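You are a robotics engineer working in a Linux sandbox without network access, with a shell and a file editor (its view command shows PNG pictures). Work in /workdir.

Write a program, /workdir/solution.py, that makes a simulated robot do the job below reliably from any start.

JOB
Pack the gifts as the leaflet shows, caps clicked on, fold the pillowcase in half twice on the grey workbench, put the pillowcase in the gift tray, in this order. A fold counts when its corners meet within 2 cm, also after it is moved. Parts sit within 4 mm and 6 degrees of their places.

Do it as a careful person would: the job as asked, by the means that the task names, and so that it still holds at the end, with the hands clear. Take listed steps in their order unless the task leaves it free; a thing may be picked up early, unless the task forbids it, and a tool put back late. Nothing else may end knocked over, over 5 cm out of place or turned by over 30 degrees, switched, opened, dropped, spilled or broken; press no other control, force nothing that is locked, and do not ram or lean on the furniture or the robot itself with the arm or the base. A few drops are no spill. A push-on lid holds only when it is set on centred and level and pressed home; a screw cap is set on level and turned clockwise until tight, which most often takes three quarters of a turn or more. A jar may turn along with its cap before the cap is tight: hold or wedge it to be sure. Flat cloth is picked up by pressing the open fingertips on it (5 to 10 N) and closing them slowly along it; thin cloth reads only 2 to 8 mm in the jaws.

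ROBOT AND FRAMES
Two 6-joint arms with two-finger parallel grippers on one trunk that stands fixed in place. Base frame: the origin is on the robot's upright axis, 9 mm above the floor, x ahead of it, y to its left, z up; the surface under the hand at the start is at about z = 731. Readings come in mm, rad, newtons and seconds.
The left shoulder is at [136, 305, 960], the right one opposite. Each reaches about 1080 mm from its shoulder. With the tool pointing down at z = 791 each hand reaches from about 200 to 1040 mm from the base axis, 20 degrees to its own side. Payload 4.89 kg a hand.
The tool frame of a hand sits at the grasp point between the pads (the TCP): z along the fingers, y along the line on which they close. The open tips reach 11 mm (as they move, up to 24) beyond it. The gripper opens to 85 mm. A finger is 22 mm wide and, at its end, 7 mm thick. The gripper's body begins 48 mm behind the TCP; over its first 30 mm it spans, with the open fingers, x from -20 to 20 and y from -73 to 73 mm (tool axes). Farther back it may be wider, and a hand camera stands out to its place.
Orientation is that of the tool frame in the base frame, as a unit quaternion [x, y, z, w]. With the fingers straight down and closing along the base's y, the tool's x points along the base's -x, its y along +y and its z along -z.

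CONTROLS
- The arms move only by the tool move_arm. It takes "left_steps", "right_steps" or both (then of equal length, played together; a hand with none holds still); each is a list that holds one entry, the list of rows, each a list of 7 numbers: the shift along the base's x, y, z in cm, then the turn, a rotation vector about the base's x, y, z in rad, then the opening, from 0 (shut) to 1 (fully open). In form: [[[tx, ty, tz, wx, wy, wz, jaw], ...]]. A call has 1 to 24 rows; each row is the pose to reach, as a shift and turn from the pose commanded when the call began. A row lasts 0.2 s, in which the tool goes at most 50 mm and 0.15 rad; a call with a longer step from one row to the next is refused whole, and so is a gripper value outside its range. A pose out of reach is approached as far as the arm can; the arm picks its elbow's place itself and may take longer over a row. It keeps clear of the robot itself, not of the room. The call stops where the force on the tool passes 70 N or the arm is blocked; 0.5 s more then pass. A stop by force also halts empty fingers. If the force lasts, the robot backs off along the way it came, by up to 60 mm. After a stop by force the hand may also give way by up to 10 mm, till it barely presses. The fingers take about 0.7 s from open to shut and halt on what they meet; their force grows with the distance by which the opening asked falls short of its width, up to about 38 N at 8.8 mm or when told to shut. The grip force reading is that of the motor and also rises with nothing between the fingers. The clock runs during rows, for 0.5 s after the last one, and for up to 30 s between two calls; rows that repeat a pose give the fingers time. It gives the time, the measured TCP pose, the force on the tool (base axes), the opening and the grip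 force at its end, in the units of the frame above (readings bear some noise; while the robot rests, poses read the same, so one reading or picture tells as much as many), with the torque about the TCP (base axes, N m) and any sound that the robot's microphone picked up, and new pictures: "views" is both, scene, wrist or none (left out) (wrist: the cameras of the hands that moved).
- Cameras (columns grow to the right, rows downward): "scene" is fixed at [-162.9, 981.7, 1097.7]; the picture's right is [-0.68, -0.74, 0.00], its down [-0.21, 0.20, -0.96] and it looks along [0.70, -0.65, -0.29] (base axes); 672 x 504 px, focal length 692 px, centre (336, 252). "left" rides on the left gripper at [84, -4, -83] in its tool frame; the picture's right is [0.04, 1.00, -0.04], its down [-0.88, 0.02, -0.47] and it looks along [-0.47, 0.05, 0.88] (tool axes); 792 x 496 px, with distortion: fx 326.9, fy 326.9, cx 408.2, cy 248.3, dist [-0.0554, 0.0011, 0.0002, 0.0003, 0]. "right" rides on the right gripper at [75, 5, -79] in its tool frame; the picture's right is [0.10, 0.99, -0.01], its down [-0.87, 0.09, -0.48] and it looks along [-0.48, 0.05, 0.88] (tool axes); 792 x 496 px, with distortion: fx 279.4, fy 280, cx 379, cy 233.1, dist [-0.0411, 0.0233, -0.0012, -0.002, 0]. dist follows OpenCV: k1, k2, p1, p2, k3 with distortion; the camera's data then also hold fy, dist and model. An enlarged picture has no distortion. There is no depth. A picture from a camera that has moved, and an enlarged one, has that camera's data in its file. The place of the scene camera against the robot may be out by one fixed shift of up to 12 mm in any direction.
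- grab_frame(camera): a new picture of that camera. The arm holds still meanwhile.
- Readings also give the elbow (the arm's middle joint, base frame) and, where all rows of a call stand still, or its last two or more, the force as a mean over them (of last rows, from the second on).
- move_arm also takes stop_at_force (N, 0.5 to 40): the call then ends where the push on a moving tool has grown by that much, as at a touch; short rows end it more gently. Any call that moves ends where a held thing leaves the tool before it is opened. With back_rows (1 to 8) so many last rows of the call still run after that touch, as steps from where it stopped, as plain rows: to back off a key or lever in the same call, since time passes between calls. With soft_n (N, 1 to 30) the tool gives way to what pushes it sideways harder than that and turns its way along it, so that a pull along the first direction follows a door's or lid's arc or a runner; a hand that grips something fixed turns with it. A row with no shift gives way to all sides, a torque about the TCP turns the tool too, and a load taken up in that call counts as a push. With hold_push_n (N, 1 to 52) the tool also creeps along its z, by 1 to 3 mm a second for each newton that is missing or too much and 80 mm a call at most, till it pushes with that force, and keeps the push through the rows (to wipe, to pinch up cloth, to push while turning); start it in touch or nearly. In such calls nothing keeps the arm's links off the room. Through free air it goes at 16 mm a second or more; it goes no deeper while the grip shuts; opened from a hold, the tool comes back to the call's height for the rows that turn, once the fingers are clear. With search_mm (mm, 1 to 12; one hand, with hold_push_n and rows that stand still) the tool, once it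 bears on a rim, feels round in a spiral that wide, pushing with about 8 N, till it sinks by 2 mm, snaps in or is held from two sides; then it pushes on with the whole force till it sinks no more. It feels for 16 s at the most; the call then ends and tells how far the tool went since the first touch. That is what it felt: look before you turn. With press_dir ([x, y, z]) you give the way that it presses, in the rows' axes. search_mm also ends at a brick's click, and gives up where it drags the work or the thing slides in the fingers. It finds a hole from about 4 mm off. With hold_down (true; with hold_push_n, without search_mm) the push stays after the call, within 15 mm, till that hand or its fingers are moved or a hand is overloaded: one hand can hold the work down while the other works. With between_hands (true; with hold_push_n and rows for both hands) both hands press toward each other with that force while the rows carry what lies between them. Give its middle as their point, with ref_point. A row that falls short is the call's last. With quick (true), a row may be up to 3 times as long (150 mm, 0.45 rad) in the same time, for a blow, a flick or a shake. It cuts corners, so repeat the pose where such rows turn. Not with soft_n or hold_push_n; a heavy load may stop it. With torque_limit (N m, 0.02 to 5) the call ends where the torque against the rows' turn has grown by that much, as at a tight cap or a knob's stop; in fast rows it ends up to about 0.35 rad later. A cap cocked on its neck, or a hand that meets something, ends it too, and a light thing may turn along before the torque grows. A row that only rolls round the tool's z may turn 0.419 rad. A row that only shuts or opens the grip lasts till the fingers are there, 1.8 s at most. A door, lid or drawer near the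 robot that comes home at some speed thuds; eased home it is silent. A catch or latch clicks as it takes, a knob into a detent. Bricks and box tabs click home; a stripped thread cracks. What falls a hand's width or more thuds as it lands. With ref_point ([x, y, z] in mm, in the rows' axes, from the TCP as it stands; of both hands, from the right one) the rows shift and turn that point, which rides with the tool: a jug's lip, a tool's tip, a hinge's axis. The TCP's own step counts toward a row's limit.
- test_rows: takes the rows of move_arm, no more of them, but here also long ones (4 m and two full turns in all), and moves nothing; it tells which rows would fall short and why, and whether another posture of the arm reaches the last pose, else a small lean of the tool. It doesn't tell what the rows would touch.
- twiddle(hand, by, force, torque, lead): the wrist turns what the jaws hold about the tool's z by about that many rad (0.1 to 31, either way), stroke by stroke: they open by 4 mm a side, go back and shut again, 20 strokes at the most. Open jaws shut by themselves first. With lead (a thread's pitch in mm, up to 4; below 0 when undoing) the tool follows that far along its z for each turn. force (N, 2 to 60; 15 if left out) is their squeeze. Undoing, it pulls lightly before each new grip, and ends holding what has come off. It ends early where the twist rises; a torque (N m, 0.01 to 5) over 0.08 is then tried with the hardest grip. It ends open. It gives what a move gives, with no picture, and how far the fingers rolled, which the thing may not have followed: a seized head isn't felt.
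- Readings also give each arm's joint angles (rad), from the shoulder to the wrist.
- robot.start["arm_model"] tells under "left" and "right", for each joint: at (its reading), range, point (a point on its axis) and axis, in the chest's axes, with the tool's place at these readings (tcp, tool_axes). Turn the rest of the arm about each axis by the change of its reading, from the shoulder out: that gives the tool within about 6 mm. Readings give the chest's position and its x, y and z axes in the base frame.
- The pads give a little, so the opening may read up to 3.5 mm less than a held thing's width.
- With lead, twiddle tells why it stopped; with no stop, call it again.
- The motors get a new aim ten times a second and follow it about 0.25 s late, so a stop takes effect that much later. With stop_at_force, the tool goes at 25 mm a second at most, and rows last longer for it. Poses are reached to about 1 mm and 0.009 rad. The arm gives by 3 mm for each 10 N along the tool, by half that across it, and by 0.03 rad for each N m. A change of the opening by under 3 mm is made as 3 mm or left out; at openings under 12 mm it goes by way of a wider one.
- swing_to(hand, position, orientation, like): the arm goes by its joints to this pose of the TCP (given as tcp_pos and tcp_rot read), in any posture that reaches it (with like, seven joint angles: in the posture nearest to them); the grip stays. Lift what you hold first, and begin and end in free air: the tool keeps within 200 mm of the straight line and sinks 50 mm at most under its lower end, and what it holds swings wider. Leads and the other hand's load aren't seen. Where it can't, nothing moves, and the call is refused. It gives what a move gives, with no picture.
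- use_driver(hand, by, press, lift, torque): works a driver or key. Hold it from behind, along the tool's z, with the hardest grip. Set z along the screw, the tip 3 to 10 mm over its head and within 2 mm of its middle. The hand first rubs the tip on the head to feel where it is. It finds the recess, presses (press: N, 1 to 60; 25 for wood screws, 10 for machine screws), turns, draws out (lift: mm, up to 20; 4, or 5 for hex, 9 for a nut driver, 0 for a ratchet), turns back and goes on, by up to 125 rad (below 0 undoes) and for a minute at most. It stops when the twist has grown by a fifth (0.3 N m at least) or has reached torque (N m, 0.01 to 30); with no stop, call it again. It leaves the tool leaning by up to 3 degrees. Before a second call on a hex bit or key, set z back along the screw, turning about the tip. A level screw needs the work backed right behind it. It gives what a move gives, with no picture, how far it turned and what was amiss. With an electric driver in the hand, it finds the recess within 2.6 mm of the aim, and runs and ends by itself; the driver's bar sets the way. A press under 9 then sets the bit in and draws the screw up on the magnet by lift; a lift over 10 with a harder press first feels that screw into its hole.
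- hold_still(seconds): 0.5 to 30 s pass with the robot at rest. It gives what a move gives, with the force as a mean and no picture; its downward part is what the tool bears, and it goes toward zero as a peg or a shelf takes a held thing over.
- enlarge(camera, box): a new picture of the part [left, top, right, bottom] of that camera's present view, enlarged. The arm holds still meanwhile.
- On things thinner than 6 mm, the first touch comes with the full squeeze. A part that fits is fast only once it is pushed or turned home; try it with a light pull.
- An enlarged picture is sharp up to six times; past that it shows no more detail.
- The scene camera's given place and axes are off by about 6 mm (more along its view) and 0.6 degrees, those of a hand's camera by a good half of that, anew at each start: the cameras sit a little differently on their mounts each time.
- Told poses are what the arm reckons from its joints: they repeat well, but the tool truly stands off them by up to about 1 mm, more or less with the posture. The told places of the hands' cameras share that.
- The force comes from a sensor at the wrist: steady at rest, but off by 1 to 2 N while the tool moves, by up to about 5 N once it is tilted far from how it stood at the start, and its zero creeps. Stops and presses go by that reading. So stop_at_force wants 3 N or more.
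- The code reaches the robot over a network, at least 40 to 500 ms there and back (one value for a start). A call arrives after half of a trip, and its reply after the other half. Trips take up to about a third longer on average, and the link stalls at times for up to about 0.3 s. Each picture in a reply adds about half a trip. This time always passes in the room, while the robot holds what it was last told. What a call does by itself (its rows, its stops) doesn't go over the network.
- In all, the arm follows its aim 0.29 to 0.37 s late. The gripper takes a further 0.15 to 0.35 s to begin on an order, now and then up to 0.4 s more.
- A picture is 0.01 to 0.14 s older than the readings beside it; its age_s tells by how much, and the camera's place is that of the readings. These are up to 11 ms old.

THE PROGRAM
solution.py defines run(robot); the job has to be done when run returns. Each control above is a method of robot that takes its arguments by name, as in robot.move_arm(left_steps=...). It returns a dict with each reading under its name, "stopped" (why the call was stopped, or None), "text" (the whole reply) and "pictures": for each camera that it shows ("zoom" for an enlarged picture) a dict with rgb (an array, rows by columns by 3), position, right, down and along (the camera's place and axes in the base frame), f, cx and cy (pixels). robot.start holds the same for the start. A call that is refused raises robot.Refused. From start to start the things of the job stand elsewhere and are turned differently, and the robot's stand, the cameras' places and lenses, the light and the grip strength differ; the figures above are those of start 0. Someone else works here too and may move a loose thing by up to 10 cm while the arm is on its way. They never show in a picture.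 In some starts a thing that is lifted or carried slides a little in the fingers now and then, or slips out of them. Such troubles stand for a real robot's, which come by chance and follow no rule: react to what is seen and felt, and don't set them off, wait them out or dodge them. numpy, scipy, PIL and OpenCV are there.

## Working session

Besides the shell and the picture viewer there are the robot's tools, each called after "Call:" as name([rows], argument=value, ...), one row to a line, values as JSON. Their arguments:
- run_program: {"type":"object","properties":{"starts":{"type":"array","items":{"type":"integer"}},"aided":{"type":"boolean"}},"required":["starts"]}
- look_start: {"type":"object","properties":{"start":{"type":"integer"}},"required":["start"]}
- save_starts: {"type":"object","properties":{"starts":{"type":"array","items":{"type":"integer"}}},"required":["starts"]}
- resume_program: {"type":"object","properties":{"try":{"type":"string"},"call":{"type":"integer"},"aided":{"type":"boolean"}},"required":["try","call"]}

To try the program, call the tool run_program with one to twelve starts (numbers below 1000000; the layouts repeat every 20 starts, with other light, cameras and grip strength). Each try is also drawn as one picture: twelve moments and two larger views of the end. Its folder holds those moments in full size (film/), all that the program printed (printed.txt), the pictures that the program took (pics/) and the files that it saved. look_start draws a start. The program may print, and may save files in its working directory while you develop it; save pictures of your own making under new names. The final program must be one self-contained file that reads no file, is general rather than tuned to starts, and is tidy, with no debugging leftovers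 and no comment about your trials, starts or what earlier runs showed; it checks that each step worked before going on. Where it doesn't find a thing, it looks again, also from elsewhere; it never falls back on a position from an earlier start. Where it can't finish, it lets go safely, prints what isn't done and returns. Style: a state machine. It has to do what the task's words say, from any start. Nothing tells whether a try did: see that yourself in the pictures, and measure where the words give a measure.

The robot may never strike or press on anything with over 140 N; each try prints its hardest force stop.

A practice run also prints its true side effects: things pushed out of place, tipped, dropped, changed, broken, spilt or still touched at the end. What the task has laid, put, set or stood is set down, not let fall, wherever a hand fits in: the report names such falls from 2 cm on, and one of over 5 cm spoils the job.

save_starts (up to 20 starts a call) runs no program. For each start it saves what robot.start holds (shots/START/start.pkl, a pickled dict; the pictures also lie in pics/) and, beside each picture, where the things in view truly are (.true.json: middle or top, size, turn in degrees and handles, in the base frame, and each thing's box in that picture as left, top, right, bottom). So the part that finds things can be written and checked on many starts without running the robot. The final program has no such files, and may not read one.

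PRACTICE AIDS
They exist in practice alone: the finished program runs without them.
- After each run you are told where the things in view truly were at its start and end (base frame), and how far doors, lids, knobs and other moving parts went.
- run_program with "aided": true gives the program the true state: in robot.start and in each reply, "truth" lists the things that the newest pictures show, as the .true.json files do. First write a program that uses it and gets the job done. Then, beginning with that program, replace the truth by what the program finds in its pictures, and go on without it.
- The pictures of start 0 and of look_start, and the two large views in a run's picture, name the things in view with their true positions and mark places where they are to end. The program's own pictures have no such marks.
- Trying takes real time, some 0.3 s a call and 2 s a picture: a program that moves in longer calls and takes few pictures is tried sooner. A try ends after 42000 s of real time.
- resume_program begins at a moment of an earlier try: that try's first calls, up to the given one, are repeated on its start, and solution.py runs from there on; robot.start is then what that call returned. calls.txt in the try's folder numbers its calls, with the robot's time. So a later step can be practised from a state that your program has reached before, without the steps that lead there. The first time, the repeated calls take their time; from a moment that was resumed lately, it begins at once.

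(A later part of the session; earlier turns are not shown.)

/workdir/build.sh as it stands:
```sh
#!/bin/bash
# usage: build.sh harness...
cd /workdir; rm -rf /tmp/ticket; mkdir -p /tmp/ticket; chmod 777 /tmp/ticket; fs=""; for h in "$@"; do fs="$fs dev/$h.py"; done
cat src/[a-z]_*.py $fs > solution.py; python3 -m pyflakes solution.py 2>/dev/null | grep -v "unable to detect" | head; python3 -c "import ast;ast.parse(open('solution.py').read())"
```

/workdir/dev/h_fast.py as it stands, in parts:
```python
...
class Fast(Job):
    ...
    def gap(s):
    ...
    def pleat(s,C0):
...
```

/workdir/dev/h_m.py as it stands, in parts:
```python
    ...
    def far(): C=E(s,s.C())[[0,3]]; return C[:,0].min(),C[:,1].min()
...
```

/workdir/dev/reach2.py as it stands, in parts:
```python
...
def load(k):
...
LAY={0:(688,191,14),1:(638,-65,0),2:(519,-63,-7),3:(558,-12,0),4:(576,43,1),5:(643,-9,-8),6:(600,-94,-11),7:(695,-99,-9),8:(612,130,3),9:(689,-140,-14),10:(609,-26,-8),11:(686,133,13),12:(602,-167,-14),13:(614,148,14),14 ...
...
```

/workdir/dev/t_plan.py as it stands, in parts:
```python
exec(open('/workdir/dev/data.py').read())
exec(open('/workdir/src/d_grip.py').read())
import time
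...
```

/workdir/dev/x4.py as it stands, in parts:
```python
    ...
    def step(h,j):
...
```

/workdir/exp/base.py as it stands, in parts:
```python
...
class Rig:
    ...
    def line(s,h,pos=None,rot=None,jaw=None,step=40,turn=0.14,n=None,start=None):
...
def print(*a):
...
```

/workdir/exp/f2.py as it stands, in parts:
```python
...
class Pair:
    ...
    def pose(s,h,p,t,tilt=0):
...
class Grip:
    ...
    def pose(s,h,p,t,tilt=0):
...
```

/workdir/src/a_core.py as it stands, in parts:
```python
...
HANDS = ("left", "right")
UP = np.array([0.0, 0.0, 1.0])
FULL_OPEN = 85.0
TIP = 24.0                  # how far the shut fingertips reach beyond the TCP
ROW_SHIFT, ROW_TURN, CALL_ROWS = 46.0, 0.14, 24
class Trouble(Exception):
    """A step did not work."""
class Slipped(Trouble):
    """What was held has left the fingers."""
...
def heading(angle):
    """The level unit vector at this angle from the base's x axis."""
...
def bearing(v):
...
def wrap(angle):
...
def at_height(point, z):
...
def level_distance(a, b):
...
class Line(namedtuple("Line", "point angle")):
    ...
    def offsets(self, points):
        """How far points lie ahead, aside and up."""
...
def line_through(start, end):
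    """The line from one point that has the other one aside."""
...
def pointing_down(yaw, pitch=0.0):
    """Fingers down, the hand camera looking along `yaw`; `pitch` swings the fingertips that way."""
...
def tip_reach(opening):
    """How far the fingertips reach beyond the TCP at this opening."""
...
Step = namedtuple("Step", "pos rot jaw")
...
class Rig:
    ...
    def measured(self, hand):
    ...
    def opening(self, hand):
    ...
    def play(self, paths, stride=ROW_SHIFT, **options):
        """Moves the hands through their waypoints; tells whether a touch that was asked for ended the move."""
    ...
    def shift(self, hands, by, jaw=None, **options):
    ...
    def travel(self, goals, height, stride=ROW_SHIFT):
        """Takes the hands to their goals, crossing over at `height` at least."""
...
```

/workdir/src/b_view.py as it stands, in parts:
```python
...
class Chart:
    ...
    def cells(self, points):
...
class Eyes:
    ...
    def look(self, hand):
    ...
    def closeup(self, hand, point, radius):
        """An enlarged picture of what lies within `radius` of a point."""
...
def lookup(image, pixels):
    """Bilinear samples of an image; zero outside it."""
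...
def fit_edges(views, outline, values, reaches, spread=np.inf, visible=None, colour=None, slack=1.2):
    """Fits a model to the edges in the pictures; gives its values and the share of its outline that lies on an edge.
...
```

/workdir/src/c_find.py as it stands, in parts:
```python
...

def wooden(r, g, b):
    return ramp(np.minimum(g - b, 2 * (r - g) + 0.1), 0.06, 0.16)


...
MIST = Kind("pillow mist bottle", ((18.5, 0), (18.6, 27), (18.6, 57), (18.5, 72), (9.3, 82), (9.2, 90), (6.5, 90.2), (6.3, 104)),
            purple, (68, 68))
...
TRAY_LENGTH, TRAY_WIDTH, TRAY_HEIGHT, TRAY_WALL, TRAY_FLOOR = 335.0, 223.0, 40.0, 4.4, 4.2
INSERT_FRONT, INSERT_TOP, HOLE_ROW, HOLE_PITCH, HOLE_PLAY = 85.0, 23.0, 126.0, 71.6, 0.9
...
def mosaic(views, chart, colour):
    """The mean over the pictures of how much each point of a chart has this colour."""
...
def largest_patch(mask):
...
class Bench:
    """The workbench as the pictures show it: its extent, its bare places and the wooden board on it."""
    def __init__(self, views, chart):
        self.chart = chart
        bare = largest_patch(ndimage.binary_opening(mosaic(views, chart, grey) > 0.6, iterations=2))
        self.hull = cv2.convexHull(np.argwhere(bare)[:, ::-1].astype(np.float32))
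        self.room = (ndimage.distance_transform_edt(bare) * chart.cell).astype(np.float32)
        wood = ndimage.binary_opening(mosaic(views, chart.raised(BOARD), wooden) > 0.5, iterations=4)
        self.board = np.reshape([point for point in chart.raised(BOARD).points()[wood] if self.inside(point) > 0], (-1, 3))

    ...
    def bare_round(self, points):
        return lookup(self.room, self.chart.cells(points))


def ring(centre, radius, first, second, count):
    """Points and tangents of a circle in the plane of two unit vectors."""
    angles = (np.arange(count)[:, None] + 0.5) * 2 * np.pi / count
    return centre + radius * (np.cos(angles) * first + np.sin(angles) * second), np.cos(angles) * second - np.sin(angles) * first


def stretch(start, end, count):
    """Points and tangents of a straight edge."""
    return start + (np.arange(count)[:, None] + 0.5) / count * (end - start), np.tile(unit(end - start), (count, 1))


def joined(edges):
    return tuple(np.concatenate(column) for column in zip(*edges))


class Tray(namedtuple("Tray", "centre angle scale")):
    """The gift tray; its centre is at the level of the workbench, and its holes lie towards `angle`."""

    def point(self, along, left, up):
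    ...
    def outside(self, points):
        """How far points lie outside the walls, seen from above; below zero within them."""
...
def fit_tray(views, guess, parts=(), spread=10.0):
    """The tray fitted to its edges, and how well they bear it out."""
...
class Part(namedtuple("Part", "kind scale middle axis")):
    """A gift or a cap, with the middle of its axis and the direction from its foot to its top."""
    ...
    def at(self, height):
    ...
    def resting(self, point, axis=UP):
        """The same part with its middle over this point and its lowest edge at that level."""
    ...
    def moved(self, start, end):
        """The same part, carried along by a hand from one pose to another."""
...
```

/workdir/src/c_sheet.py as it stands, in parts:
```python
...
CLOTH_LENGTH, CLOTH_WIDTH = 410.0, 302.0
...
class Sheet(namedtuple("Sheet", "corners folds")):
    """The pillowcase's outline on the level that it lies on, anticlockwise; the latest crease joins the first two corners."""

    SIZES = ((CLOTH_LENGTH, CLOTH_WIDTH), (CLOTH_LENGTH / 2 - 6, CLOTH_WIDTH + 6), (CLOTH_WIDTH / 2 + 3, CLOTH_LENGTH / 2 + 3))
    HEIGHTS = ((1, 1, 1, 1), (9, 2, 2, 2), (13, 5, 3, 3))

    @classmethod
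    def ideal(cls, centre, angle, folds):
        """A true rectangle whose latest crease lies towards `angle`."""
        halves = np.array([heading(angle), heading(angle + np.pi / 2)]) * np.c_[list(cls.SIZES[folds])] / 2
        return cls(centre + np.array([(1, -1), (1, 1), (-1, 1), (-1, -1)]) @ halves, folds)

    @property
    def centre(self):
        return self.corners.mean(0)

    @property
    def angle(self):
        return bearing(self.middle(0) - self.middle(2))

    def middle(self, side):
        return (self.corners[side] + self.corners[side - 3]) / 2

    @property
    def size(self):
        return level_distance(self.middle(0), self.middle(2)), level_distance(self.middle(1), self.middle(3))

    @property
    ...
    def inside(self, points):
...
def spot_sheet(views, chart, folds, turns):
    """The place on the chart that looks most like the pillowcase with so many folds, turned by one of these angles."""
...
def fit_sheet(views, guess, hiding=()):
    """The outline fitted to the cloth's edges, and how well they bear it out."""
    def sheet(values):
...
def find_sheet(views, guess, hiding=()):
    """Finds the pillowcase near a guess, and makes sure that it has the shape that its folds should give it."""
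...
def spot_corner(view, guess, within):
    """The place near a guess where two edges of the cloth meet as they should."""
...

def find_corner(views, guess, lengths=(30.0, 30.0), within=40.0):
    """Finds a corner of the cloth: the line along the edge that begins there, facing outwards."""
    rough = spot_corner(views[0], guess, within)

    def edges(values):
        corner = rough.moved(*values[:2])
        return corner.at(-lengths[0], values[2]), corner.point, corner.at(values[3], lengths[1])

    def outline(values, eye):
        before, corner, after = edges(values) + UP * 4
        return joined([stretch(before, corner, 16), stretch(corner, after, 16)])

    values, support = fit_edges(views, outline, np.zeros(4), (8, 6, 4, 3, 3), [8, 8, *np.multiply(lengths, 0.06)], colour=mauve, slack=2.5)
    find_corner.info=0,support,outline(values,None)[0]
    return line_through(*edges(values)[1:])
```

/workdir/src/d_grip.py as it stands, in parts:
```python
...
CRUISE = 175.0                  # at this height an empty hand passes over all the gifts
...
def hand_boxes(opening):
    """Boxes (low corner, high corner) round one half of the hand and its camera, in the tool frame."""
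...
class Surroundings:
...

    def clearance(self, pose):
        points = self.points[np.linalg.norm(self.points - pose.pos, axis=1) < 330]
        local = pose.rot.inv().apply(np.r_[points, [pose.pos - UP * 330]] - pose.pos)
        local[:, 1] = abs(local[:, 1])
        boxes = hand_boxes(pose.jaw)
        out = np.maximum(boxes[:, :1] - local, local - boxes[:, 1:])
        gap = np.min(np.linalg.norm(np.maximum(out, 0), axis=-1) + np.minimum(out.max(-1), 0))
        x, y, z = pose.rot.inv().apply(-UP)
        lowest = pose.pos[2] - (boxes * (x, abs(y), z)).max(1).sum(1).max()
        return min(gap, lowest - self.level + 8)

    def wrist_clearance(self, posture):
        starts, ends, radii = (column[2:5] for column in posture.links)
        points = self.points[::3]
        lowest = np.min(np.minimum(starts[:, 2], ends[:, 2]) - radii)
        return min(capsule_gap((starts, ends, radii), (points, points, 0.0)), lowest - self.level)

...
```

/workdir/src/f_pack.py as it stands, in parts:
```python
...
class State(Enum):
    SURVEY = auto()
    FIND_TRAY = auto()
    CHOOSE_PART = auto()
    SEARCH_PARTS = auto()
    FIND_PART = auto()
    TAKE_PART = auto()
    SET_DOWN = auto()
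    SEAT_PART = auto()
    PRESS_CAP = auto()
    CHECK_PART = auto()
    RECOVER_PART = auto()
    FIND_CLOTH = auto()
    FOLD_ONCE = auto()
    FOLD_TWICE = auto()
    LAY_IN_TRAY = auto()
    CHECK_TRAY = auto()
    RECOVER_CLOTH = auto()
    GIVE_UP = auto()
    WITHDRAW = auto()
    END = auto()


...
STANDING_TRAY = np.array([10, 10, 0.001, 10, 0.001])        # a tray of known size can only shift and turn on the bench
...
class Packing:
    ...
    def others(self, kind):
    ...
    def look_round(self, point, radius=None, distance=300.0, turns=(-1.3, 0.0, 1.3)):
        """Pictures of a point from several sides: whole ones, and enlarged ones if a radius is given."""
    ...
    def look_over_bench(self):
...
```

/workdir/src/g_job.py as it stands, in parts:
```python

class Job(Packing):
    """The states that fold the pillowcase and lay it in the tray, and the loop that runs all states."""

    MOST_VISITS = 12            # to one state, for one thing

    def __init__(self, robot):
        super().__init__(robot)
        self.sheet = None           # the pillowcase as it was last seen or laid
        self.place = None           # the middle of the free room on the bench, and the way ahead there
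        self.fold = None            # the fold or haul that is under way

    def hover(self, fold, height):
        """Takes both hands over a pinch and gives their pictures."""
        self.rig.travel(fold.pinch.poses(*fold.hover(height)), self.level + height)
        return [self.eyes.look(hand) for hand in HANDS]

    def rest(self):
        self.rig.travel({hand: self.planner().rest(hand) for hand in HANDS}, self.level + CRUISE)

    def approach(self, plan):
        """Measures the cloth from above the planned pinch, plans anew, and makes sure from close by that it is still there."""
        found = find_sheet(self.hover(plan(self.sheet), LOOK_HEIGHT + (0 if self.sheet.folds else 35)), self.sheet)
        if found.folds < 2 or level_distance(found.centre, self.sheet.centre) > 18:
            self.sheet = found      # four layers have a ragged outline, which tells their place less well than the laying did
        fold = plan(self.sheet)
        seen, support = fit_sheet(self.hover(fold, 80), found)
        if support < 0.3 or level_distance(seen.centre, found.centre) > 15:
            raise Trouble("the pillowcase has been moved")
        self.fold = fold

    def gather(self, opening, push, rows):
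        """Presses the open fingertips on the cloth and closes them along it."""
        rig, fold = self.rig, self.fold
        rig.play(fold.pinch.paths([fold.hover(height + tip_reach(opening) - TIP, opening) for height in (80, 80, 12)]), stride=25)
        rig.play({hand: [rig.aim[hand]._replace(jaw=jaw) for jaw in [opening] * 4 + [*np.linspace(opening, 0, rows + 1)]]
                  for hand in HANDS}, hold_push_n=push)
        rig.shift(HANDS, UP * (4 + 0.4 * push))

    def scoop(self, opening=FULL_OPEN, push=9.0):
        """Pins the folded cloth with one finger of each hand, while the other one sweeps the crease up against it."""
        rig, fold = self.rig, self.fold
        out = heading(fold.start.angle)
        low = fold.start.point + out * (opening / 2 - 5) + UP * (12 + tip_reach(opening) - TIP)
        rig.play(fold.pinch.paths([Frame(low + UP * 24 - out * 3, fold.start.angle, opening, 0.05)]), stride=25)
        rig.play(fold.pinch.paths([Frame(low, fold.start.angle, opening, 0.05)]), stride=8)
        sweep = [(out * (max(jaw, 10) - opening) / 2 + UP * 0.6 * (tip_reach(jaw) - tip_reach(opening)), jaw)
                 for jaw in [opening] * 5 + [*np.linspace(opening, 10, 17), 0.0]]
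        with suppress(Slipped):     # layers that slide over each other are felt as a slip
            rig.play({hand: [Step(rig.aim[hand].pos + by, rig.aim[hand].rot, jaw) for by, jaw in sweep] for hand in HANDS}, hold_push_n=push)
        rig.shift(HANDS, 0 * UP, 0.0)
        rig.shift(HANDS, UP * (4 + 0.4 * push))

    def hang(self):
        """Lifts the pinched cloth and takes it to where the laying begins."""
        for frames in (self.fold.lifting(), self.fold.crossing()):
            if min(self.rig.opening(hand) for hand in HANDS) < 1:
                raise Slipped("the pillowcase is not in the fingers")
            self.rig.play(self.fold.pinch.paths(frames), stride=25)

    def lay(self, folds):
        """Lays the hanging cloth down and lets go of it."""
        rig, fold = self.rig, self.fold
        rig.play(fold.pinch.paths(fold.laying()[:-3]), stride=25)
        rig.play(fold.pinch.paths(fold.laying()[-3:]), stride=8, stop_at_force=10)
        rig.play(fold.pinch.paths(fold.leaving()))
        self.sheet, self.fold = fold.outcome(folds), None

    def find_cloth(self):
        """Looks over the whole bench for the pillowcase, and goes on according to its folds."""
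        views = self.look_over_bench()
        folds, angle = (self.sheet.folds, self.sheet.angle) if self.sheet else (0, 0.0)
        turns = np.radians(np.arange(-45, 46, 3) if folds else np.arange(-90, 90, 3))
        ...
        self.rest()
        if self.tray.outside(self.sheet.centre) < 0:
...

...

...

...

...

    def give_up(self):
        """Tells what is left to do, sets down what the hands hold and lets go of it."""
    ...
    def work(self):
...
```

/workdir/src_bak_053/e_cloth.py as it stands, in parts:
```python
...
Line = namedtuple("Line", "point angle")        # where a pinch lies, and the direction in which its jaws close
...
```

```bash
cd /workdir && python3 - <<'EOF'
p='src/c_sheet.py'; s=open(p).read()
s=s[:s.index('def find_corner')]+'''def find_corner(view, guess, within=30.0, length=30.0):
    """Finds a corner of the cloth. It is given as the line along the edge that begins there, facing outwards."""
    rough = spot_corner(view, guess, within)

    def stubs(values, eye):
        corner = rough.moved(*values[:2])
        before, tip, after = corner.at(-length, values[2], 4), corner.at(up=4), corner.at(values[3], length, 4)
        return joined([stretch(before, tip, 16), stretch(tip, after, 16)])

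    values, support = fit_edges([view], stubs, np.zeros(4), (8, 6, 4, 3, 3), (8, 8, 2, 2), colour=mauve, slack=2.5)
    if support < 0.35:
        raise Trouble("a corner of the pillowcase is not where it should be")
    return rough.moved(*values[:2])
'''
s=s.replace('''    @property
    def centre(self):
        return self.corners.mean(0)
''','''    @classmethod
    def behind(cls, hem, folds):
        depth, width = cls.SIZES[folds]
        return cls.ideal(hem.at(-width / 2, depth / 2), hem.angle + np.pi / 2, folds)

    @property
    def hem(self):
        """The side by which the cloth is taken next: it runs from loose corners to the latest crease."""
        return Line(self.corners[3], bearing(self.middle(3) - self.middle(1)))

    @property
    def centre(self):
        return self.corners.mean(0)
''',1)
open(p,'w').write(s)

p='src/c_find.py'; s=open(p).read()
s=s.replace('''        bare = largest_patch(ndimage.binary_opening(mosaic(views, chart, grey) > 0.6, iterations=2))
''','''        self.bare = bare = largest_patch(ndimage.binary_opening(mosaic(views, chart, grey) > 0.6, iterations=2))
''',1)
s=s.replace('''        return lookup(self.room, self.chart.cells(points))
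''','''        return lookup(self.room, self.chart.cells(points))

    def front_edge(self, views):
        """The edge that faces the robot, as a line that faces the same way."""
        bare, cell = self.chart.points()[self.bare], self.chart.cell

        def steepest_rise(angle):
            rise = np.convolve(np.bincount(np.maximum(bare @ heading(angle) / cell, 0).astype(int)), [1, 1, 1, 0, -1, -1, -1], "same")
            return rise.max(), angle, (rise.argmax() + 0.5) * cell

        def ends(shifts):
            return rough.at(shifts[0], -450), rough.at(shifts[1], 450)

        _, angle, distance = max(map(steepest_rise, np.radians(np.arange(-40, 40, 0.5))))
        rough = Line(at_height(heading(angle) * distance, self.chart.centre[2]), angle + np.pi)
        shifts, support = fit_edges(views, lambda v, eye: stretch(*ends(v), 60), np.zeros(2), (12, 8, 5, 4), colour=pale, slack=2.0)
        if support < 0.45:
            raise Trouble("the front edge of the workbench cannot be made out")
        return line_through(*ends(shifts))
''',1)
s=s.replace('''def wooden(''','''def pale(r, g, b):
    return b


def wooden(''',1)
open(p,'w').write(s)

p='src/d_grip.py'; s=open(p).read()
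old=s[s.index("    def clearance(self, pose):"):s.index("    def wrist_clearance")]
s=s.replace(old,'''    def gap(self, pose):
        """Between a hand and the things on the bench."""
        points = self.points[np.linalg.norm(self.points - pose.pos, axis=1) < 330]
        local = pose.rot.inv().apply(np.r_[points, [pose.pos - UP * 330]] - pose.pos)
        local[:, 1] = abs(local[:, 1])
        boxes = hand_boxes(pose.jaw)
        out = np.maximum(boxes[:, :1] - local, local - boxes[:, 1:])
        return np.min(np.linalg.norm(np.maximum(out, 0), axis=-1) + np.minimum(out.max(-1), 0))

    def clearance(self, pose):
        """The same, with the bench itself."""
        x, y, z = pose.rot.inv().apply(-UP)
        lowest = pose.pos[2] - (hand_boxes(pose.jaw) * (x, abs(y), z)).max(1).sum(1).max()
        return min(self.gap(pose), lowest - self.level + 8)

''',1)
open(p,'w').write(s)

p='src/f_pack.py'; s=open(p).read()
s=s.replace('''    FOLD_TWICE = auto()
''','''    SLIDE_TO_EDGE = auto()
    TAKE_HEM = auto()
    FOLD_TWICE = auto()
''',1)
open(p,'w').write(s)

open('src/e_cloth.py','w').write('''

# ---------------------------------------------------------------- two-handed moves for the pillowcase

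Frame = namedtuple("Frame", "point angle jaw tilt", defaults=(0.0, 0.0))        # a line of shut fingertips; the wrists lean the way it faces
LOOK_HEIGHT = 170.0
OVERHANG = 27.0                 # how far a hem is slid over the bench's edge to be taken by its faces
FLAP = 31.0                     # how far beyond the fingertips such a hem comes to lie when it is let go


class Pinch(namedtuple("Pinch", "left right splay", defaults=(0.0,))):
    """Both hands side by side: how far aside on a line each of them is, and how far their wrists lean apart."""

    def poses(self, point, angle, jaw=0.0, tilt=0.0):
        """The hands' poses with the jaws closing across the line and the cameras on the outside."""
        along = heading(angle + np.pi / 2)
        poses = {}
        for hand, offset, other in zip(HANDS, (self.left, self.right), (self.right, self.left)):
            rot = Rotation.from_rotvec(along * tilt) * pointing_down(angle - np.sign(offset - other) * np.pi / 2, self.splay)
            poses[hand] = Step(point + along * offset - rot.apply(UP * TIP), rot, jaw)
        return poses

    def paths(self, frames):
        return by_hand([self.poses(*frame) for frame in frames])


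def by_hand(poses):
    return {hand: [pose[hand] for pose in poses] for hand in HANDS}


def glide(start, end, count):
    """Evenly spaced frames from one to another, both included."""
    end = end._replace(angle=start.angle + wrap(end.angle - start.angle))
    return [Frame(*(a + (b - a) * share for a, b in zip(start, end))) for share in np.linspace(0, 1, count + 1)]


def letting_go(line, tilt, way):
    """Opens the jaws at the first of these (ahead, up) places, and draws them off the cloth along the others."""
    return [Frame(line.at(ahead, 0, up), line.angle, 28.0, tilt) for ahead, up in way[:1] * 2 + way]


class Move:
    """A two-handed move. `frames` are those that try the arms' reach most; `bed` is the room that the cloth needs."""

    bed = None

    def checkpoints(self):
        return (self.pinch.poses(*frame) for frame in self.frames())


class Halving(Move, namedtuple("Halving", "pinch start end hang_tilt tilt")):
    """The flat cloth is pinched up along its middle, lifted till both halves hang together, and laid down again."""

    HANG, RUN = CLOTH_LENGTH / 2, 250.0

    @property
    def outcome(self):
        return Sheet.ideal(self.end.at(17 - Sheet.SIZES[1][0] / 2), self.end.angle, 1)

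    bed = outcome

    def hover(self, height, jaw=FULL_OPEN):
        return Frame(self.start.at(up=height), self.start.angle, jaw)

    def lifting(self):
        return glide(self.hover(self.HANG, 0.0), self.laying(1)[0], 4)

    def laying(self, count=16):
        """Lowers the cloth on a slant, so that it trails flat behind the hands."""
        end = self.end
        return glide(Frame(end.at(-self.RUN, 0, self.HANG), end.angle, 0.0, self.hang_tilt), Frame(end.at(up=13), end.angle, 0.0, self.tilt), count)

    def leaving(self):
        return letting_go(self.end, self.tilt, [(0, 18), (8, 21), (17, 25), (25, 28), (25, 68), (0, 128)])

    def frames(self):
        return [*self.leaving()[-3:], *self.laying(2)[1:], *self.lifting()[::2], self.hover(LOOK_HEIGHT)]


class Slide(Move, namedtuple("Slide", "start end folds")):
    """Shut fingertips press the cloth on the bench and slide it, till its hem has come from one line to another."""

    FEET = {1: ((-58, 25), (-80, 165)), 2: ((-58, 35), (-165, 112))}        # where the hands press, seen from the hem

    @property
    def bed(self):
        return Sheet.behind(self.end, self.folds)

    def poses(self, share, height):
        """The cloth is mostly turned before it reaches the edge."""
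        feet = np.array(self.FEET[self.folds])
        start, end = (line.at(*feet.mean(0)) for line in (self.start, self.end))
        turn = wrap(self.end.angle - self.start.angle) * min(share / 0.75, 1)
        pivot = Line(start + (end - start) * share ** 1.5, self.start.angle + turn)
        left, right = (pivot.at(*foot, height) for foot in feet - feet.mean(0))
        return Pinch(0, level_distance(left, right), 0.12).poses(*line_through(left, right))

    def checkpoints(self):
        return (self.poses(share, height) for share, height in ((0, LOOK_HEIGHT), (0, 0), (0.5, 0), (1, 0), (1, 100)))


class HemGrip(Move, namedtuple("HemGrip", "edge folds tilt")):
    """Takes the hem that hangs over the bench's edge: one finger of each hand dives under it and lifts it."""

    OPENING = 74.0

    @property
    def pinch(self):
        return Pinch(16, 178 if self.folds == 1 else 139)

    @property
    def hem(self):
        return self.edge.moved(OVERHANG)

    @property
    def bed(self):
        return Sheet.behind(self.hem, self.folds)

    def frame(self, ahead, up, jaw=OPENING, steeper=0.0):
        """Puts the tip of the lower finger there."""
        tilt, half, short = self.tilt - steeper, max(jaw, 3) / 2, TIP - tip_reach(max(jaw, 3))
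        sin, cos = np.sin(tilt), np.cos(tilt)
        return Frame(self.edge.at(ahead - half * cos - short * sin, 0, up + half * sin - short * cos), self.edge.angle, jaw, tilt)

    def diving(self):
        steeper = min(0.1, self.tilt - 0.55)
        return [self.frame(OVERHANG + beyond, up, steeper=steeper) for beyond, up in ((12, 40), (12, 0), (8, -23), (0, -27))] + [self.frame(10, -26)]

    def rising(self):
        return [self.frame(12, -15), self.frame(9, -4), self.frame(1, 4)]

    def closing(self):
        return [self.frame(1, 4, jaw) for jaw in (*np.linspace(self.OPENING, 10, 7)[1:], 0.0, 0.0)]

    def frames(self):
        return [self.closing()[-1], *self.diving()[::2], Frame(self.edge.at(-5, 0, 100), self.edge.angle, 0.0, self.tilt - 0.1)]


class Doubling(Move, namedtuple("Doubling", "grip tilt")):
    """The held hem is raised, which draws the strip nearer, and then laid over on to the strip's far end."""

    @property
    def pinch(self):
        return self.grip.pinch

    @property
    def far_end(self):
        """About where the far end of the strip comes to lie, rather too near than too far."""
        return self.grip.edge.moved(-204, -5)

    def lifting(self):
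        """The way down is no steeper than the cloth can trail, or it would be laid too long."""
        edge, tilt, goal = self.grip.edge, self.grip.tilt, self.far_end.moved(FLAP)
        way = [(edge.at(0, 0, 40), 0), (edge.at(-5, 0, 130), 0.15), (goal.at(95, 0, 130), 0.45), (goal.at(62, 0, 95), 0.7),
               (goal.at(31, 0, 55), 0.9), (goal.at(12, 0, 31), 1), (goal.at(0, 0, 21), 1)]
        return [Frame(point, edge.angle, 0.0, tilt + (self.tilt - tilt) * share) for point, share in way]

    def over(self, far_end, height):
        return Frame(far_end.at(FLAP, 0, height), far_end.angle, 0.0, self.tilt)

    def leaving(self, far_end):
        return letting_go(far_end.moved(FLAP), self.tilt, [(0, 19), (-8, 21), (-16, 24), (-25, 28), (0, 75)])

    def frames(self):
        return [*self.leaving(self.far_end.moved(-20))[-2:], *self.lifting()[2:5]]


class Haul(Move, namedtuple("Haul", "grip end run hang_tilt tilt")):
    """The folded cloth is lifted by its hem, with all corners in one hand, and laid down in the tray."""

    HANG = CLOTH_LENGTH / 2 - 15

    @property
    def pinch(self):
        return self.grip.pinch

    @property
    def outcome(self):
        return Sheet.behind(self.end.moved(FLAP), 2)

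    def lifting(self):
        edge, end, top = self.grip.edge, self.end, self.HANG + TRAY_HEIGHT + 8
        peeling = [Frame(edge.at(ahead, 0, up), edge.angle, 0.0, self.grip.tilt) for ahead, up in ((-5, 30), (-30, 110), (-75, 190), (-105, top))]
        return [*peeling, Frame(end.at(30 - self.run, 0, top - TRAY_FLOOR), end.angle, 0.0, self.hang_tilt)]

    def laying(self, count=16):
        end = self.end
        return glide(Frame(end.at(-self.run, 0, self.HANG), end.angle, 0.0, self.hang_tilt), Frame(end.at(up=12), end.angle, 0.0, self.tilt), count)

    def leaving(self):
        return letting_go(self.end, self.tilt, [(0, 15), (3, 22), (6, 32), (6, 45), (3, 70)])

    def frames(self):
        return [self.lifting()[-1], *self.laying(2), *self.leaving()[2::2]]


class ClothPlanner(Planner):
    """Chooses where the pillowcase is laid and how far the wrists lean, so that both arms can do the work."""

    ENOUGH = 20.0

    def __init__(self, rig, bench, tray, parts, edge):
        super().__init__(rig, bench, tray, parts)
        self.tray, self.edge = tray, edge

    def margins(self, moves):
        for move in moves:
            if move.bed:
                yield -move.bed.inside(self.around.low).max()
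            for poses in move.checkpoints():
                yield self.rig.margin(poses)
                yield from (2 * self.around.gap(pose) for pose in poses.values())

    def best(self, options):
        """Of (cost, moves) options, the first move of the one whose least margin is best for its cost."""
        best, best_score = None, -np.inf
        for cost, moves in sorted(options, key=lambda option: option[0]):
            least, floor = self.ENOUGH, max(best_score + cost, 0)
            for margin in self.margins(moves):
                if (least := min(least, margin)) <= floor:
                    break
            else:
                best, best_score = moves[0], least - cost
        if best is None:
            raise Trouble("the arms cannot reach where the pillowcase has to go")
        return best

    def hem_grip(self, near, folds, hem=None):
        """Where on the bench's edge to take a cloth that lies near a point; if its hem is known, it has to slide there."""
        middle = self.edge.offsets(near)[1] - Sheet.SIZES[folds][0] / 2
        options = []
        for aside, tilt in itertools.product(range(-240, 241, 15), (0.7, 0.6)):
            grip = HemGrip(self.edge.moved(0, middle + aside), folds, tilt)
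            moves = [grip] + [Doubling(grip, -0.4)] * (folds == 1) + [Slide(hem, grip.hem, folds)] * (hem is not None)
            options.append((abs(aside) / 20 + (0.7 - tilt) * 100, moves))
        return self.best(options)

    def halving(self, sheet):
        """The strip is turned in the air as far as the arms allow towards the way that it has to lie for the second fold."""
        span = sheet.size[1] / 2 - 22
        berth = self.hem_grip(sheet.centre, 1).edge.moved(0, CLOTH_LENGTH / 4)
        return self.best(((90 - turn) / 2 + (inward - 186) / 10 + abs(aside) / 30 + abs(0.5 - hang_tilt) * 20 + (0.5 - tilt) * 10,
                          [Halving(Pinch(-span, span), Line(sheet.centre, sheet.angle + np.pi),
                                   berth.moved(-inward, aside, np.radians(turn)).moved(CLOTH_LENGTH / 4), hang_tilt, tilt)])
                         for turn, inward, aside, hang_tilt, tilt
                         in itertools.product((90, 80, 70, 60, 50), (186, 206), (0, -35, 35, -70, 70), (0.5, 0.7, 0.2), (0.5, 0.3)))

    def doubling(self, grip):
        return self.best(((0.6 + tilt) * 50, [Doubling(grip, tilt)]) for tilt in (-0.6, -0.5, -0.4, -0.3, -0.2))

    def haul(self, grip):
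        """The hands end as near to the front wall as they can, so that the cloth has room before the gifts."""
        tray, front = self.tray, TRAY_WALL - TRAY_LENGTH / 2
        wall = Line(tray.point(front, 0, TRAY_FLOOR), tray.angle + np.pi)
        return self.best((abs(aside) / 3 + abs(hang_tilt - 0.5) * 10 + abs(tilt - 0.2) * 20,
                          [Haul(grip, wall.moved(-55, aside - CLOTH_WIDTH / 4), (INSERT_FRONT - front) * tray.scale - 95, hang_tilt, tilt)])
                         for aside, hang_tilt, tilt in itertools.product((0, -15), np.arange(0.2, 1.25, 0.15), np.arange(-0.2, 0.45, 0.1)))
''')

p='src/g_job.py'; s=open(p).read()
tail=s[s.index("    def give_up(self):"):]
open(p,'w').write('''

class Job(Packing):
    """The states that fold the pillowcase and lay it in the tray, and the loop that runs all states."""

    MOST_VISITS = 12            # to one state, for one thing

    def __init__(self, robot):
        super().__init__(robot)
        self.edge = None            # the bench's front edge
        self.sheet = None           # the pillowcase as it was last seen or laid
        self.grip = None            # where and how its hem is to be taken
        self.move = None            # the move in which it hangs from the hands

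    def cloth_planner(self):
        return ClothPlanner(self.rig, self.bench, self.tray, self.others(None), self.edge)

    def hover(self, poses):
        """Takes both hands to these poses and gives their pictures, the left one first."""
        self.rig.travel(poses, min(pose.pos[2] for pose in poses.values()))
        return [self.eyes.look(hand) for hand in HANDS]

    def rest(self):
        self.rig.travel({hand: self.planner().rest(hand) for hand in HANDS}, self.level + CRUISE)

    def check_hold(self):
        if min(self.rig.opening(hand) for hand in HANDS) < 1:
            raise Slipped("the pillowcase is not in the fingers")

    def lift(self, move):
        """Lifts the held cloth and takes it to where the laying begins."""
        self.check_hold()
        self.move = move
        self.rig.play(move.pinch.paths(move.lifting()), stride=22)
        self.check_hold()

    def lay(self):
        """Lays the hanging cloth down and lets go of it."""
        rig, move = self.rig, self.move
        rig.play(move.pinch.paths(move.laying()[:-3]), stride=25)
        rig.play(move.pinch.paths(move.laying()[-3:]), stride=8, stop_at_force=9)
        rig.play(move.pinch.paths(move.leaving()))
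        self.sheet, self.move = move.outcome, None

    def find_cloth(self):
        """Looks over the whole bench for its edge and for the pillowcase, and goes on according to the folds."""
        views = self.look_over_bench()
        self.bench = Bench(views, self.bench.chart)
        self.edge = self.bench.front_edge(views)
        folds, angle = (self.sheet.folds, self.sheet.angle) if self.sheet else (0, 0.0)
        turns = np.radians(np.arange(-45, 46, 3) if folds else np.arange(-90, 90, 3))
        self.sheet, _ = fit_sheet(views, spot_sheet(views, self.bench.chart, folds, angle + turns))
        self.rest()
        if self.tray.outside(self.sheet.centre) < 0:
            return State.CHECK_TRAY
        return State.SLIDE_TO_EDGE if folds else State.FOLD_ONCE

    def gather(self, move, opening=48.0):
        """Presses the open fingertips on the cloth and closes them along it; tells whether both hands have a pleat."""
        rig = self.rig
        rig.play(move.pinch.paths([move.hover(height + tip_reach(opening) - TIP, opening) for height in (60, 60, 12)]), stride=25)
        rig.play({hand: [rig.aim[hand]] * 5 + [rig.aim[hand]._replace(jaw=0.0)] for hand in HANDS}, hold_push_n=8)
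        rig.shift(HANDS, UP * 7)
        if min(rig.opening(hand) for hand in HANDS) > 1:
            return True
        rig.shift(HANDS, UP * 5, opening)
        return False

    def fold_once(self):
        """Measures the cloth from above, makes sure from close by that it is still there, and halves it."""
        planner = self.cloth_planner()
        move = planner.halving(self.sheet)
        self.sheet = find_sheet(self.hover(move.pinch.poses(*move.hover(LOOK_HEIGHT + 35))), self.sheet)
        move = planner.halving(self.sheet)
        seen, support = fit_sheet(self.hover(move.pinch.poses(*move.hover(80))), self.sheet)
        if support < 0.3 or level_distance(seen.centre, self.sheet.centre) > 15:
            raise Trouble("the pillowcase has been moved")
        if not any(self.gather(move._replace(start=move.start.moved(shift))) for shift in (0.0, -1.5, 1.5)):
            raise Trouble("the fingers do not raise a pleat")
        self.lift(move)
        self.lay()
        return State.SLIDE_TO_EDGE

    def slide_to_edge(self):
        """Checks the latest fold, and slides the cloth till its hem hangs over the bench's edge."""
        rig, folds = self.rig, self.sheet.folds
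        views = self.hover(Slide(self.sheet.hem, self.sheet.hem, folds).poses(0, LOOK_HEIGHT))
        found = find_sheet(views, self.sheet)
        if folds < 2 or level_distance(found.centre, self.sheet.centre) > 18:
            self.sheet = found      # four layers have a ragged outline, which tells their turn less well than the folding did
        hem = find_corner(views[0], self.sheet.hem)
        self.grip = self.cloth_planner().hem_grip(self.sheet.centre, folds, hem)
        rig.play(by_hand([Slide(hem, hem, folds).poses(0, height) for height in (LOOK_HEIGHT, 55)]))
        slide = Slide(find_corner(self.eyes.look("left"), hem), self.grip.hem, folds)
        if level_distance(slide.start.point, hem.point) > 12:
            raise Trouble("the pillowcase has been moved")
        rig.play(by_hand([slide.poses(0, height) for height in (45, 10)]), stride=12)
        rig.play({hand: [rig.aim[hand]] * 8 for hand in HANDS}, hold_push_n=3.5)
        paths = by_hand([slide.poses(share, 0) for share in np.linspace(0, 1, CALL_ROWS)])
        rig.play({hand: [step._replace(pos=at_height(step.pos, rig.aim[hand].pos[2])) for step in paths[hand]] for hand in HANDS}, hold_push_n=3.5)
        self.sheet = slide.bed
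        rig.shift(HANDS, UP * 70, stride=25)
        return State.TAKE_HEM

    def take_hem(self):
        """Makes sure that the hem hangs over the edge as far as it should, and takes it by its faces."""
        rig, grip = self.rig, self.grip
        rig.travel(grip.pinch.poses(*grip.diving()[0]), self.level + 90)
        ahead, aside, _ = grip.hem.offsets(find_corner(self.eyes.look("left"), grip.hem).point)
        if max(abs(ahead), abs(aside)) > 9:
            raise Trouble("the hem does not hang over the edge as it should")
        rig.play(grip.pinch.paths(grip.diving()[1:]), stride=10)
        if any(np.linalg.norm(rig.measured(hand).pos - pose.pos) > 5 for hand, pose in grip.pinch.poses(*grip.diving()[-1]).items()):
            raise Trouble("the fingers do not get under the hem")
        rig.play(grip.pinch.paths(grip.rising()), stride=5)
        with suppress(Slipped):     # layers that slide over each other are felt as a slip
            rig.play(grip.pinch.paths(grip.closing()))
        self.check_hold()
        return State.FOLD_TWICE if grip.folds == 1 else State.LAY_IN_TRAY

    def see_far_end(self, guess):
        """The far end of the strip under the hands, from its loose corners to its crease."""
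        corners = guess.moved(turn=-np.pi / 2), guess.moved(0, Sheet.SIZES[1][0], np.pi)
        left, right = (find_corner(self.eyes.closeup(hand, corner.point, 60), corner).point for hand, corner in zip(HANDS, corners))
        return line_through(left, right)

    def fold_twice(self):
        """Lays the held end of the strip on the other one, which may creep away a little as the crease rolls along."""
        rig, move = self.rig, self.cloth_planner().doubling(self.grip)
        self.lift(move)
        far_end = move.far_end
        for _ in range(4):
            before, far_end = far_end, self.see_far_end(far_end)
            rig.play(move.pinch.paths([move.over(far_end, 21)]), stride=6)
            if level_distance(far_end.point, before.point) < 3:
                break
        rig.play(move.pinch.paths([move.over(far_end, 12)]), stride=4, stop_at_force=6)
        rig.play(move.pinch.paths(move.leaving(far_end)))
        self.sheet, self.move = Sheet.behind(far_end.moved(turn=-np.pi / 2), 2), None
        return State.SLIDE_TO_EDGE

    def lay_in_tray(self):
        self.lift(self.cloth_planner().haul(self.grip))
        tray, support = fit_tray([self.eyes.look(hand) for hand in HANDS], self.tray, list(self.parts.values()), STANDING_TRAY)
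        if support < 0.25 or level_distance(tray.centre, self.tray.centre) > 12:
            self.tray_in_doubt = True
            raise Trouble("the tray is not where it was")
        self.lay()
        return State.CHECK_TRAY

    def check_tray(self):
        """Sees whether the pillowcase lies folded within the walls of the tray."""
        views, _ = self.look_round(self.sheet.centre, distance=330)
        self.sheet = find_sheet(views, self.sheet, [self.tray, *self.parts.values()])
        if self.tray.outside(self.sheet.corners).max() > 12:
            raise Trouble("the pillowcase hangs over the tray's wall")
        return State.WITHDRAW

    def recover_cloth(self):
        """Lets go of the cloth and lifts the hands clear."""
        rig = self.rig
        self.move = None
        rig.shift(HANDS, UP * 5, 60.0)
        rig.shift(HANDS, UP * max(self.level + CRUISE - rig.aim["right"].pos[2], 0), stride=25)
        self.rest()
        return State.FIND_TRAY if self.tray_in_doubt else State.FIND_CLOTH

'''+tail)
EOF
cat > dev/plan2.py <<'EOF'
from reach2 import *
import time
class B: pass
for k,(x,y,a) in LAY.items():
  for sc,z in ((.93,728),(1.09,750)):
    rg,T=load(k); an=np.radians(a); c=np.array([x,y,z*1.]); A,L=heading(an),heading(an+np.pi/2); edge=Line(c-A*226+L*400,an+np.pi)
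    tray=Tray(c+A*(39*sc-17)-L*368,an,sc); b=B(); bd=T.get('small gift board')
    if bd:
        Lb=Line(at_height(bd['centre'],z+8),np.radians(bd['yaw'])); b.board=np.array([Lb.at(u*bd['size'][0],v*bd['size'][1]) for u in np.linspace(-.5,.5,31) for v in np.linspace(-.5,.5,31)])
    else: b.board=np.zeros((0,3))
    parts=[Part(kd,sc,None,UP).resting(tray.point(HOLE_ROW,i*HOLE_PITCH,TRAY_FLOOR+8)) for i,kd in zip((-1,0,1),(MIST,)*3)]
    P=ClothPlanner(rig,b,tray,parts,edge); out=[]; t0=time.time(); v=lambda p:edge.offsets(p)[1]-400; M=lambda m:min(P.margins([m]))
    try:
        h=P.halving(Sheet.ideal(c,an,0)); out.append('turn %.0f v%d %.1f %.1f m%d (%.1fs)'%(np.degrees(wrap(h.end.angle-edge.angle)),v(h.outcome.centre),h.hang_tilt,h.tilt,M(h),time.time()-t0))
        g=P.hem_grip(h.outcome.centre,1,h.outcome.hem); out.append('grip v%d %.1f m%d sl%d'%(v(g.edge.point),g.tilt,M(g),M(Slide(h.outcome.hem,g.hem,1))))
        d=P.doubling(g); out.append('te %.1f m%d'%(d.tilt,M(d))); st=Sheet.behind(d.far_end.moved(-10,0,-np.pi/2),2)
        g=P.hem_grip(st.centre,2,st.hem); out.append('grip v%d %.1f m%d sl%d'%(v(g.edge.point),g.tilt,M(g),M(Slide(st.hem,g.hem,2))))
        h=P.haul(g); out.append('haul %.2f %.1f m%d'%(h.hang_tilt,h.tilt,M(h)))
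    except Trouble: out.append('FAIL')
    print('%2d'%k,'' if bd else 'nb',' | '.join(out),'%.1fs'%(time.time()-t0))
EOF
./build.sh; cd dev; python3 plan2.py
```

```text
 0  turn 60 v55 0.7 0.3 m22 (0.4s) | grip v0 0.7 m64 sl57 | te -0.4 m21 | grip v22 0.7 m34 sl42 | haul 0.50 0.2 m31 0.6s
 0  turn 70 v56 0.7 0.3 m6 (0.3s) | grip v2 0.7 m45 sl45 | te -0.4 m19 | grip v24 0.7 m34 sl41 | haul 0.50 0.2 m31 0.6s
 1  turn 80 v-12 0.5 0.5 m21 (0.1s) | grip v-111 0.7 m27 sl80 | te -0.6 m73 | grip v-89 0.7 m31 sl52 | haul 0.95 0.2 m15 0.3s
 1  turn 80 v-12 0.5 0.5 m21 (0.1s) | grip v-111 0.7 m63 sl80 | te -0.6 m73 | grip v-89 0.7 m34 sl52 | haul 1.10 0.2 m7 0.3s
 2  turn 90 v-56 0.5 0.5 m38 (0.1s) | grip v-156 0.7 m24 sl80 | te -0.6 m72 | grip v-134 0.7 m30 sl70 | haul 0.50 -0.1 m14 0.4s
 2  turn 90 v-46 0.5 0.5 m31 (0.1s) | grip v-146 0.7 m38 sl80 | te -0.6 m72 | grip v-124 0.7 m34 sl70 | haul 0.50 -0.2 m16 0.4s
 3  turn 90 v-47 0.5 0.5 m22 (0.1s) | grip v-146 0.7 m33 sl57 | te -0.6 m73 | grip v-124 0.7 m34 sl70 | haul 0.50 0.1 m18 0.3s
 3  turn 90 v-47 0.5 0.5 m22 (0.1s) | grip v-146 0.7 m41 sl57 | te -0.6 m73 | grip v-124 0.7 m34 sl70 | haul 0.50 0.0 m18 0.3s
 4  turn 90 v-12 0.5 0.5 m26 (0.1s) | grip v-111 0.7 m27 sl80 | te -0.6 m73 | grip v-89 0.7 m33 sl70 | haul 0.50 0.2 m28 0.3s
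 4  turn 90 v-12 0.5 0.5 m26 (0.1s) | grip v-111 0.7 m34 sl80 | te -0.6 m73 | grip v-89 0.7 m34 sl70 | haul 0.50 0.2 m28 0.3s
 5  turn 90 v22 0.5 0.5 m26 (0.1s) | grip v-76 0.7 m52 sl80 | te -0.6 m73 | grip v-54 0.7 m34 sl70 | haul 0.50 0.2 m31 0.3s
 5  turn 90 v22 0.5 0.5 m26 (0.1s) | grip v-76 0.7 m73 sl80 | te -0.6 m72 | grip v-54 0.7 m34 sl70 | haul 0.50 0.2 m20 0.3s
 6  turn 90 v-47 0.5 0.5 m33 (0.1s) | grip v-146 0.7 m18 sl80 | te -0.6 m73 | grip v-124 0.7 m18 sl70 | haul 0.65 0.1 m18 0.3s
 6  turn 90 v-47 0.5 0.5 m33 (0.1s) | grip v-146 0.7 m73 sl80 | te -0.6 m73 | grip v-124 0.7 m34 sl70 | haul 0.80 0.0 m18 0.3s
 7  turn 90 v-47 0.5 0.5 m21 (0.1s) | grip v-146 0.7 m73 sl80 | te -0.5 m38 | grip v-124 0.7 m34 sl66 | haul 1.10 0.2 m1 0.3s
 7  turn 90 v-47 0.5 0.5 m21 (0.1s) | grip v-146 0.7 m73 sl80 | te -0.5 m35 | grip v-124 0.7 m34 sl66 | FAIL 0.3s
 8  turn 90 v33 0.5 0.5 m32 (0.1s) | grip v-51 0.7 m20 sl80 | te -0.6 m72 | grip v-29 0.7 m25 sl67 | haul 0.50 0.2 m33 0.3s
 8  turn 90 v53 0.5 0.5 m22 (0.1s) | grip v-46 0.7 m42 sl45 | te -0.6 m64 | grip v-24 0.7 m34 sl46 | haul 0.50 0.2 m31 0.3s
 9  turn 90 v-47 0.5 0.5 m27 (0.1s) | grip v-146 0.7 m73 sl80 | te -0.4 m35 | grip v-124 0.7 m34 sl70 | FAIL 0.3s
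 9  turn 90 v8 0.5 0.3 m20 (0.1s) | grip v-106 0.7 m73 sl80 | te -0.4 m21 | grip v-84 0.7 m34 sl64 | FAIL 0.3s
10  turn 90 v-2 0.5 0.5 m30 (0.1s) | grip v-56 0.7 m20 sl80 | te -0.6 m73 | grip v-34 0.7 m24 sl67 | haul 0.50 0.2 m29 0.4s
10  turn 90 v-12 0.5 0.5 m36 (0.1s) | grip v-111 0.7 m64 sl80 | te -0.6 m72 | grip v-89 0.7 m34 sl70 | haul 0.50 0.2 m25 0.3s
11  turn 80 v22 0.7 0.5 m20 (0.2s) | grip v-76 0.7 m73 sl80 | te -0.4 m32 | grip v-54 0.7 m34 sl47 | haul 0.50 0.2 m29 0.4s
11  turn 80 v22 0.7 0.5 m15 (0.4s) | grip v-76 0.7 m73 sl80 | te -0.4 m30 | grip v-54 0.7 m34 sl47 | haul 0.65 0.2 m28 0.6s
12  turn 90 v-47 0.5 0.3 m30 (0.1s) | grip v-146 0.7 m42 sl70 | te -0.6 m42 | grip v-124 0.7 m34 sl69 | haul 0.95 0.2 m2 0.3s
12  turn 90 v-47 0.5 0.3 m30 (0.1s) | grip v-146 0.7 m70 sl70 | te -0.6 m39 | grip v-124 0.7 m34 sl69 | FAIL 0.3s
13  turn 80 v22 0.5 0.5 m34 (0.1s) | grip v-76 0.7 m50 sl80 | te -0.6 m29 | grip v-54 0.7 m34 sl51 | haul 0.50 0.2 m29 0.3s
13  turn 80 v22 0.5 0.5 m28 (0.2s) | grip v-76 0.7 m68 sl80 | te -0.6 m27 | grip v-54 0.7 m34 sl51 | haul 0.50 0.2 m29 0.3s
14  turn 80 v82 0.7 0.3 m18 (0.3s) | grip v-16 0.7 m73 sl57 | te -0.4 m29 | grip v5 0.7 m34 sl40 | haul 0.50 0.2 m30 0.5s
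14  turn 70 v46 0.7 0.3 m17 (0.5s) | grip v-37 0.7 m73 sl44 | te -0.4 m20 | grip v-15 0.7 m34 sl43 | haul 0.50 0.2 m27 0.7s
15  turn 90 v67 0.5 0.5 m21 (0.1s) | grip v-31 0.7 m22 sl59 | te -0.6 m73 | grip v-9 0.7 m24 sl60 | haul 0.50 0.2 m33 0.3s
15  turn 90 v22 0.5 0.5 m45 (0.1s) | grip v-76 0.7 m47 sl80 | te -0.6 m73 | grip v-54 0.7 m34 sl70 | haul 0.50 0.2 m31 0.3s
16  turn 90 v42 0.5 0.5 m24 (0.2s) | grip v-11 0.7 m20 sl57 | te -0.6 m72 | grip v10 0.7 m23 sl57 | haul 0.50 0.2 m31 0.4s
16  turn 90 v22 0.5 0.5 m36 (0.1s) | grip v-76 0.7 m68 sl80 | te -0.6 m72 | grip v-54 0.7 m33 sl70 | haul 0.50 0.2 m31 0.3s
17  turn 90 v-46 0.5 0.5 m20 (0.1s) | grip v-146 0.7 m20 sl80 | te -0.6 m62 | grip v-124 0.7 m33 sl64 | haul 0.50 0.2 m27 0.3s
17  turn 90 v-46 0.5 0.5 m20 (0.1s) | grip v-146 0.7 m20 sl80 | te -0.6 m60 | grip v-124 0.7 m33 sl64 | haul 0.50 0.2 m26 0.3s
18  turn 90 v-47 0.5 0.5 m31 (0.1s) | grip v-146 0.7 m20 sl75 | te -0.6 m73 | grip v-124 0.7 m34 sl70 | haul 0.50 0.2 m19 0.3s
18  turn 90 v-47 0.5 0.5 m31 (0.1s) | grip v-146 0.7 m20 sl75 | te -0.6 m73 | grip v-124 0.7 m34 sl70 | haul 0.50 0.1 m19 0.3s
19  turn 90 v22 0.5 0.3 m19 (0.1s) | grip v-76 0.7 m29 sl80 | te -0.6 m73 | grip v-54 0.7 m32 sl61 | haul 0.50 0.2 m28 0.3s
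19  turn 90 v22 0.5 0.3 m19 (0.1s) | grip v-76 0.7 m70 sl80 | te -0.6 m73 | grip v-54 0.7 m34 sl61 | haul 0.50 0.2 m27 0.3s
```

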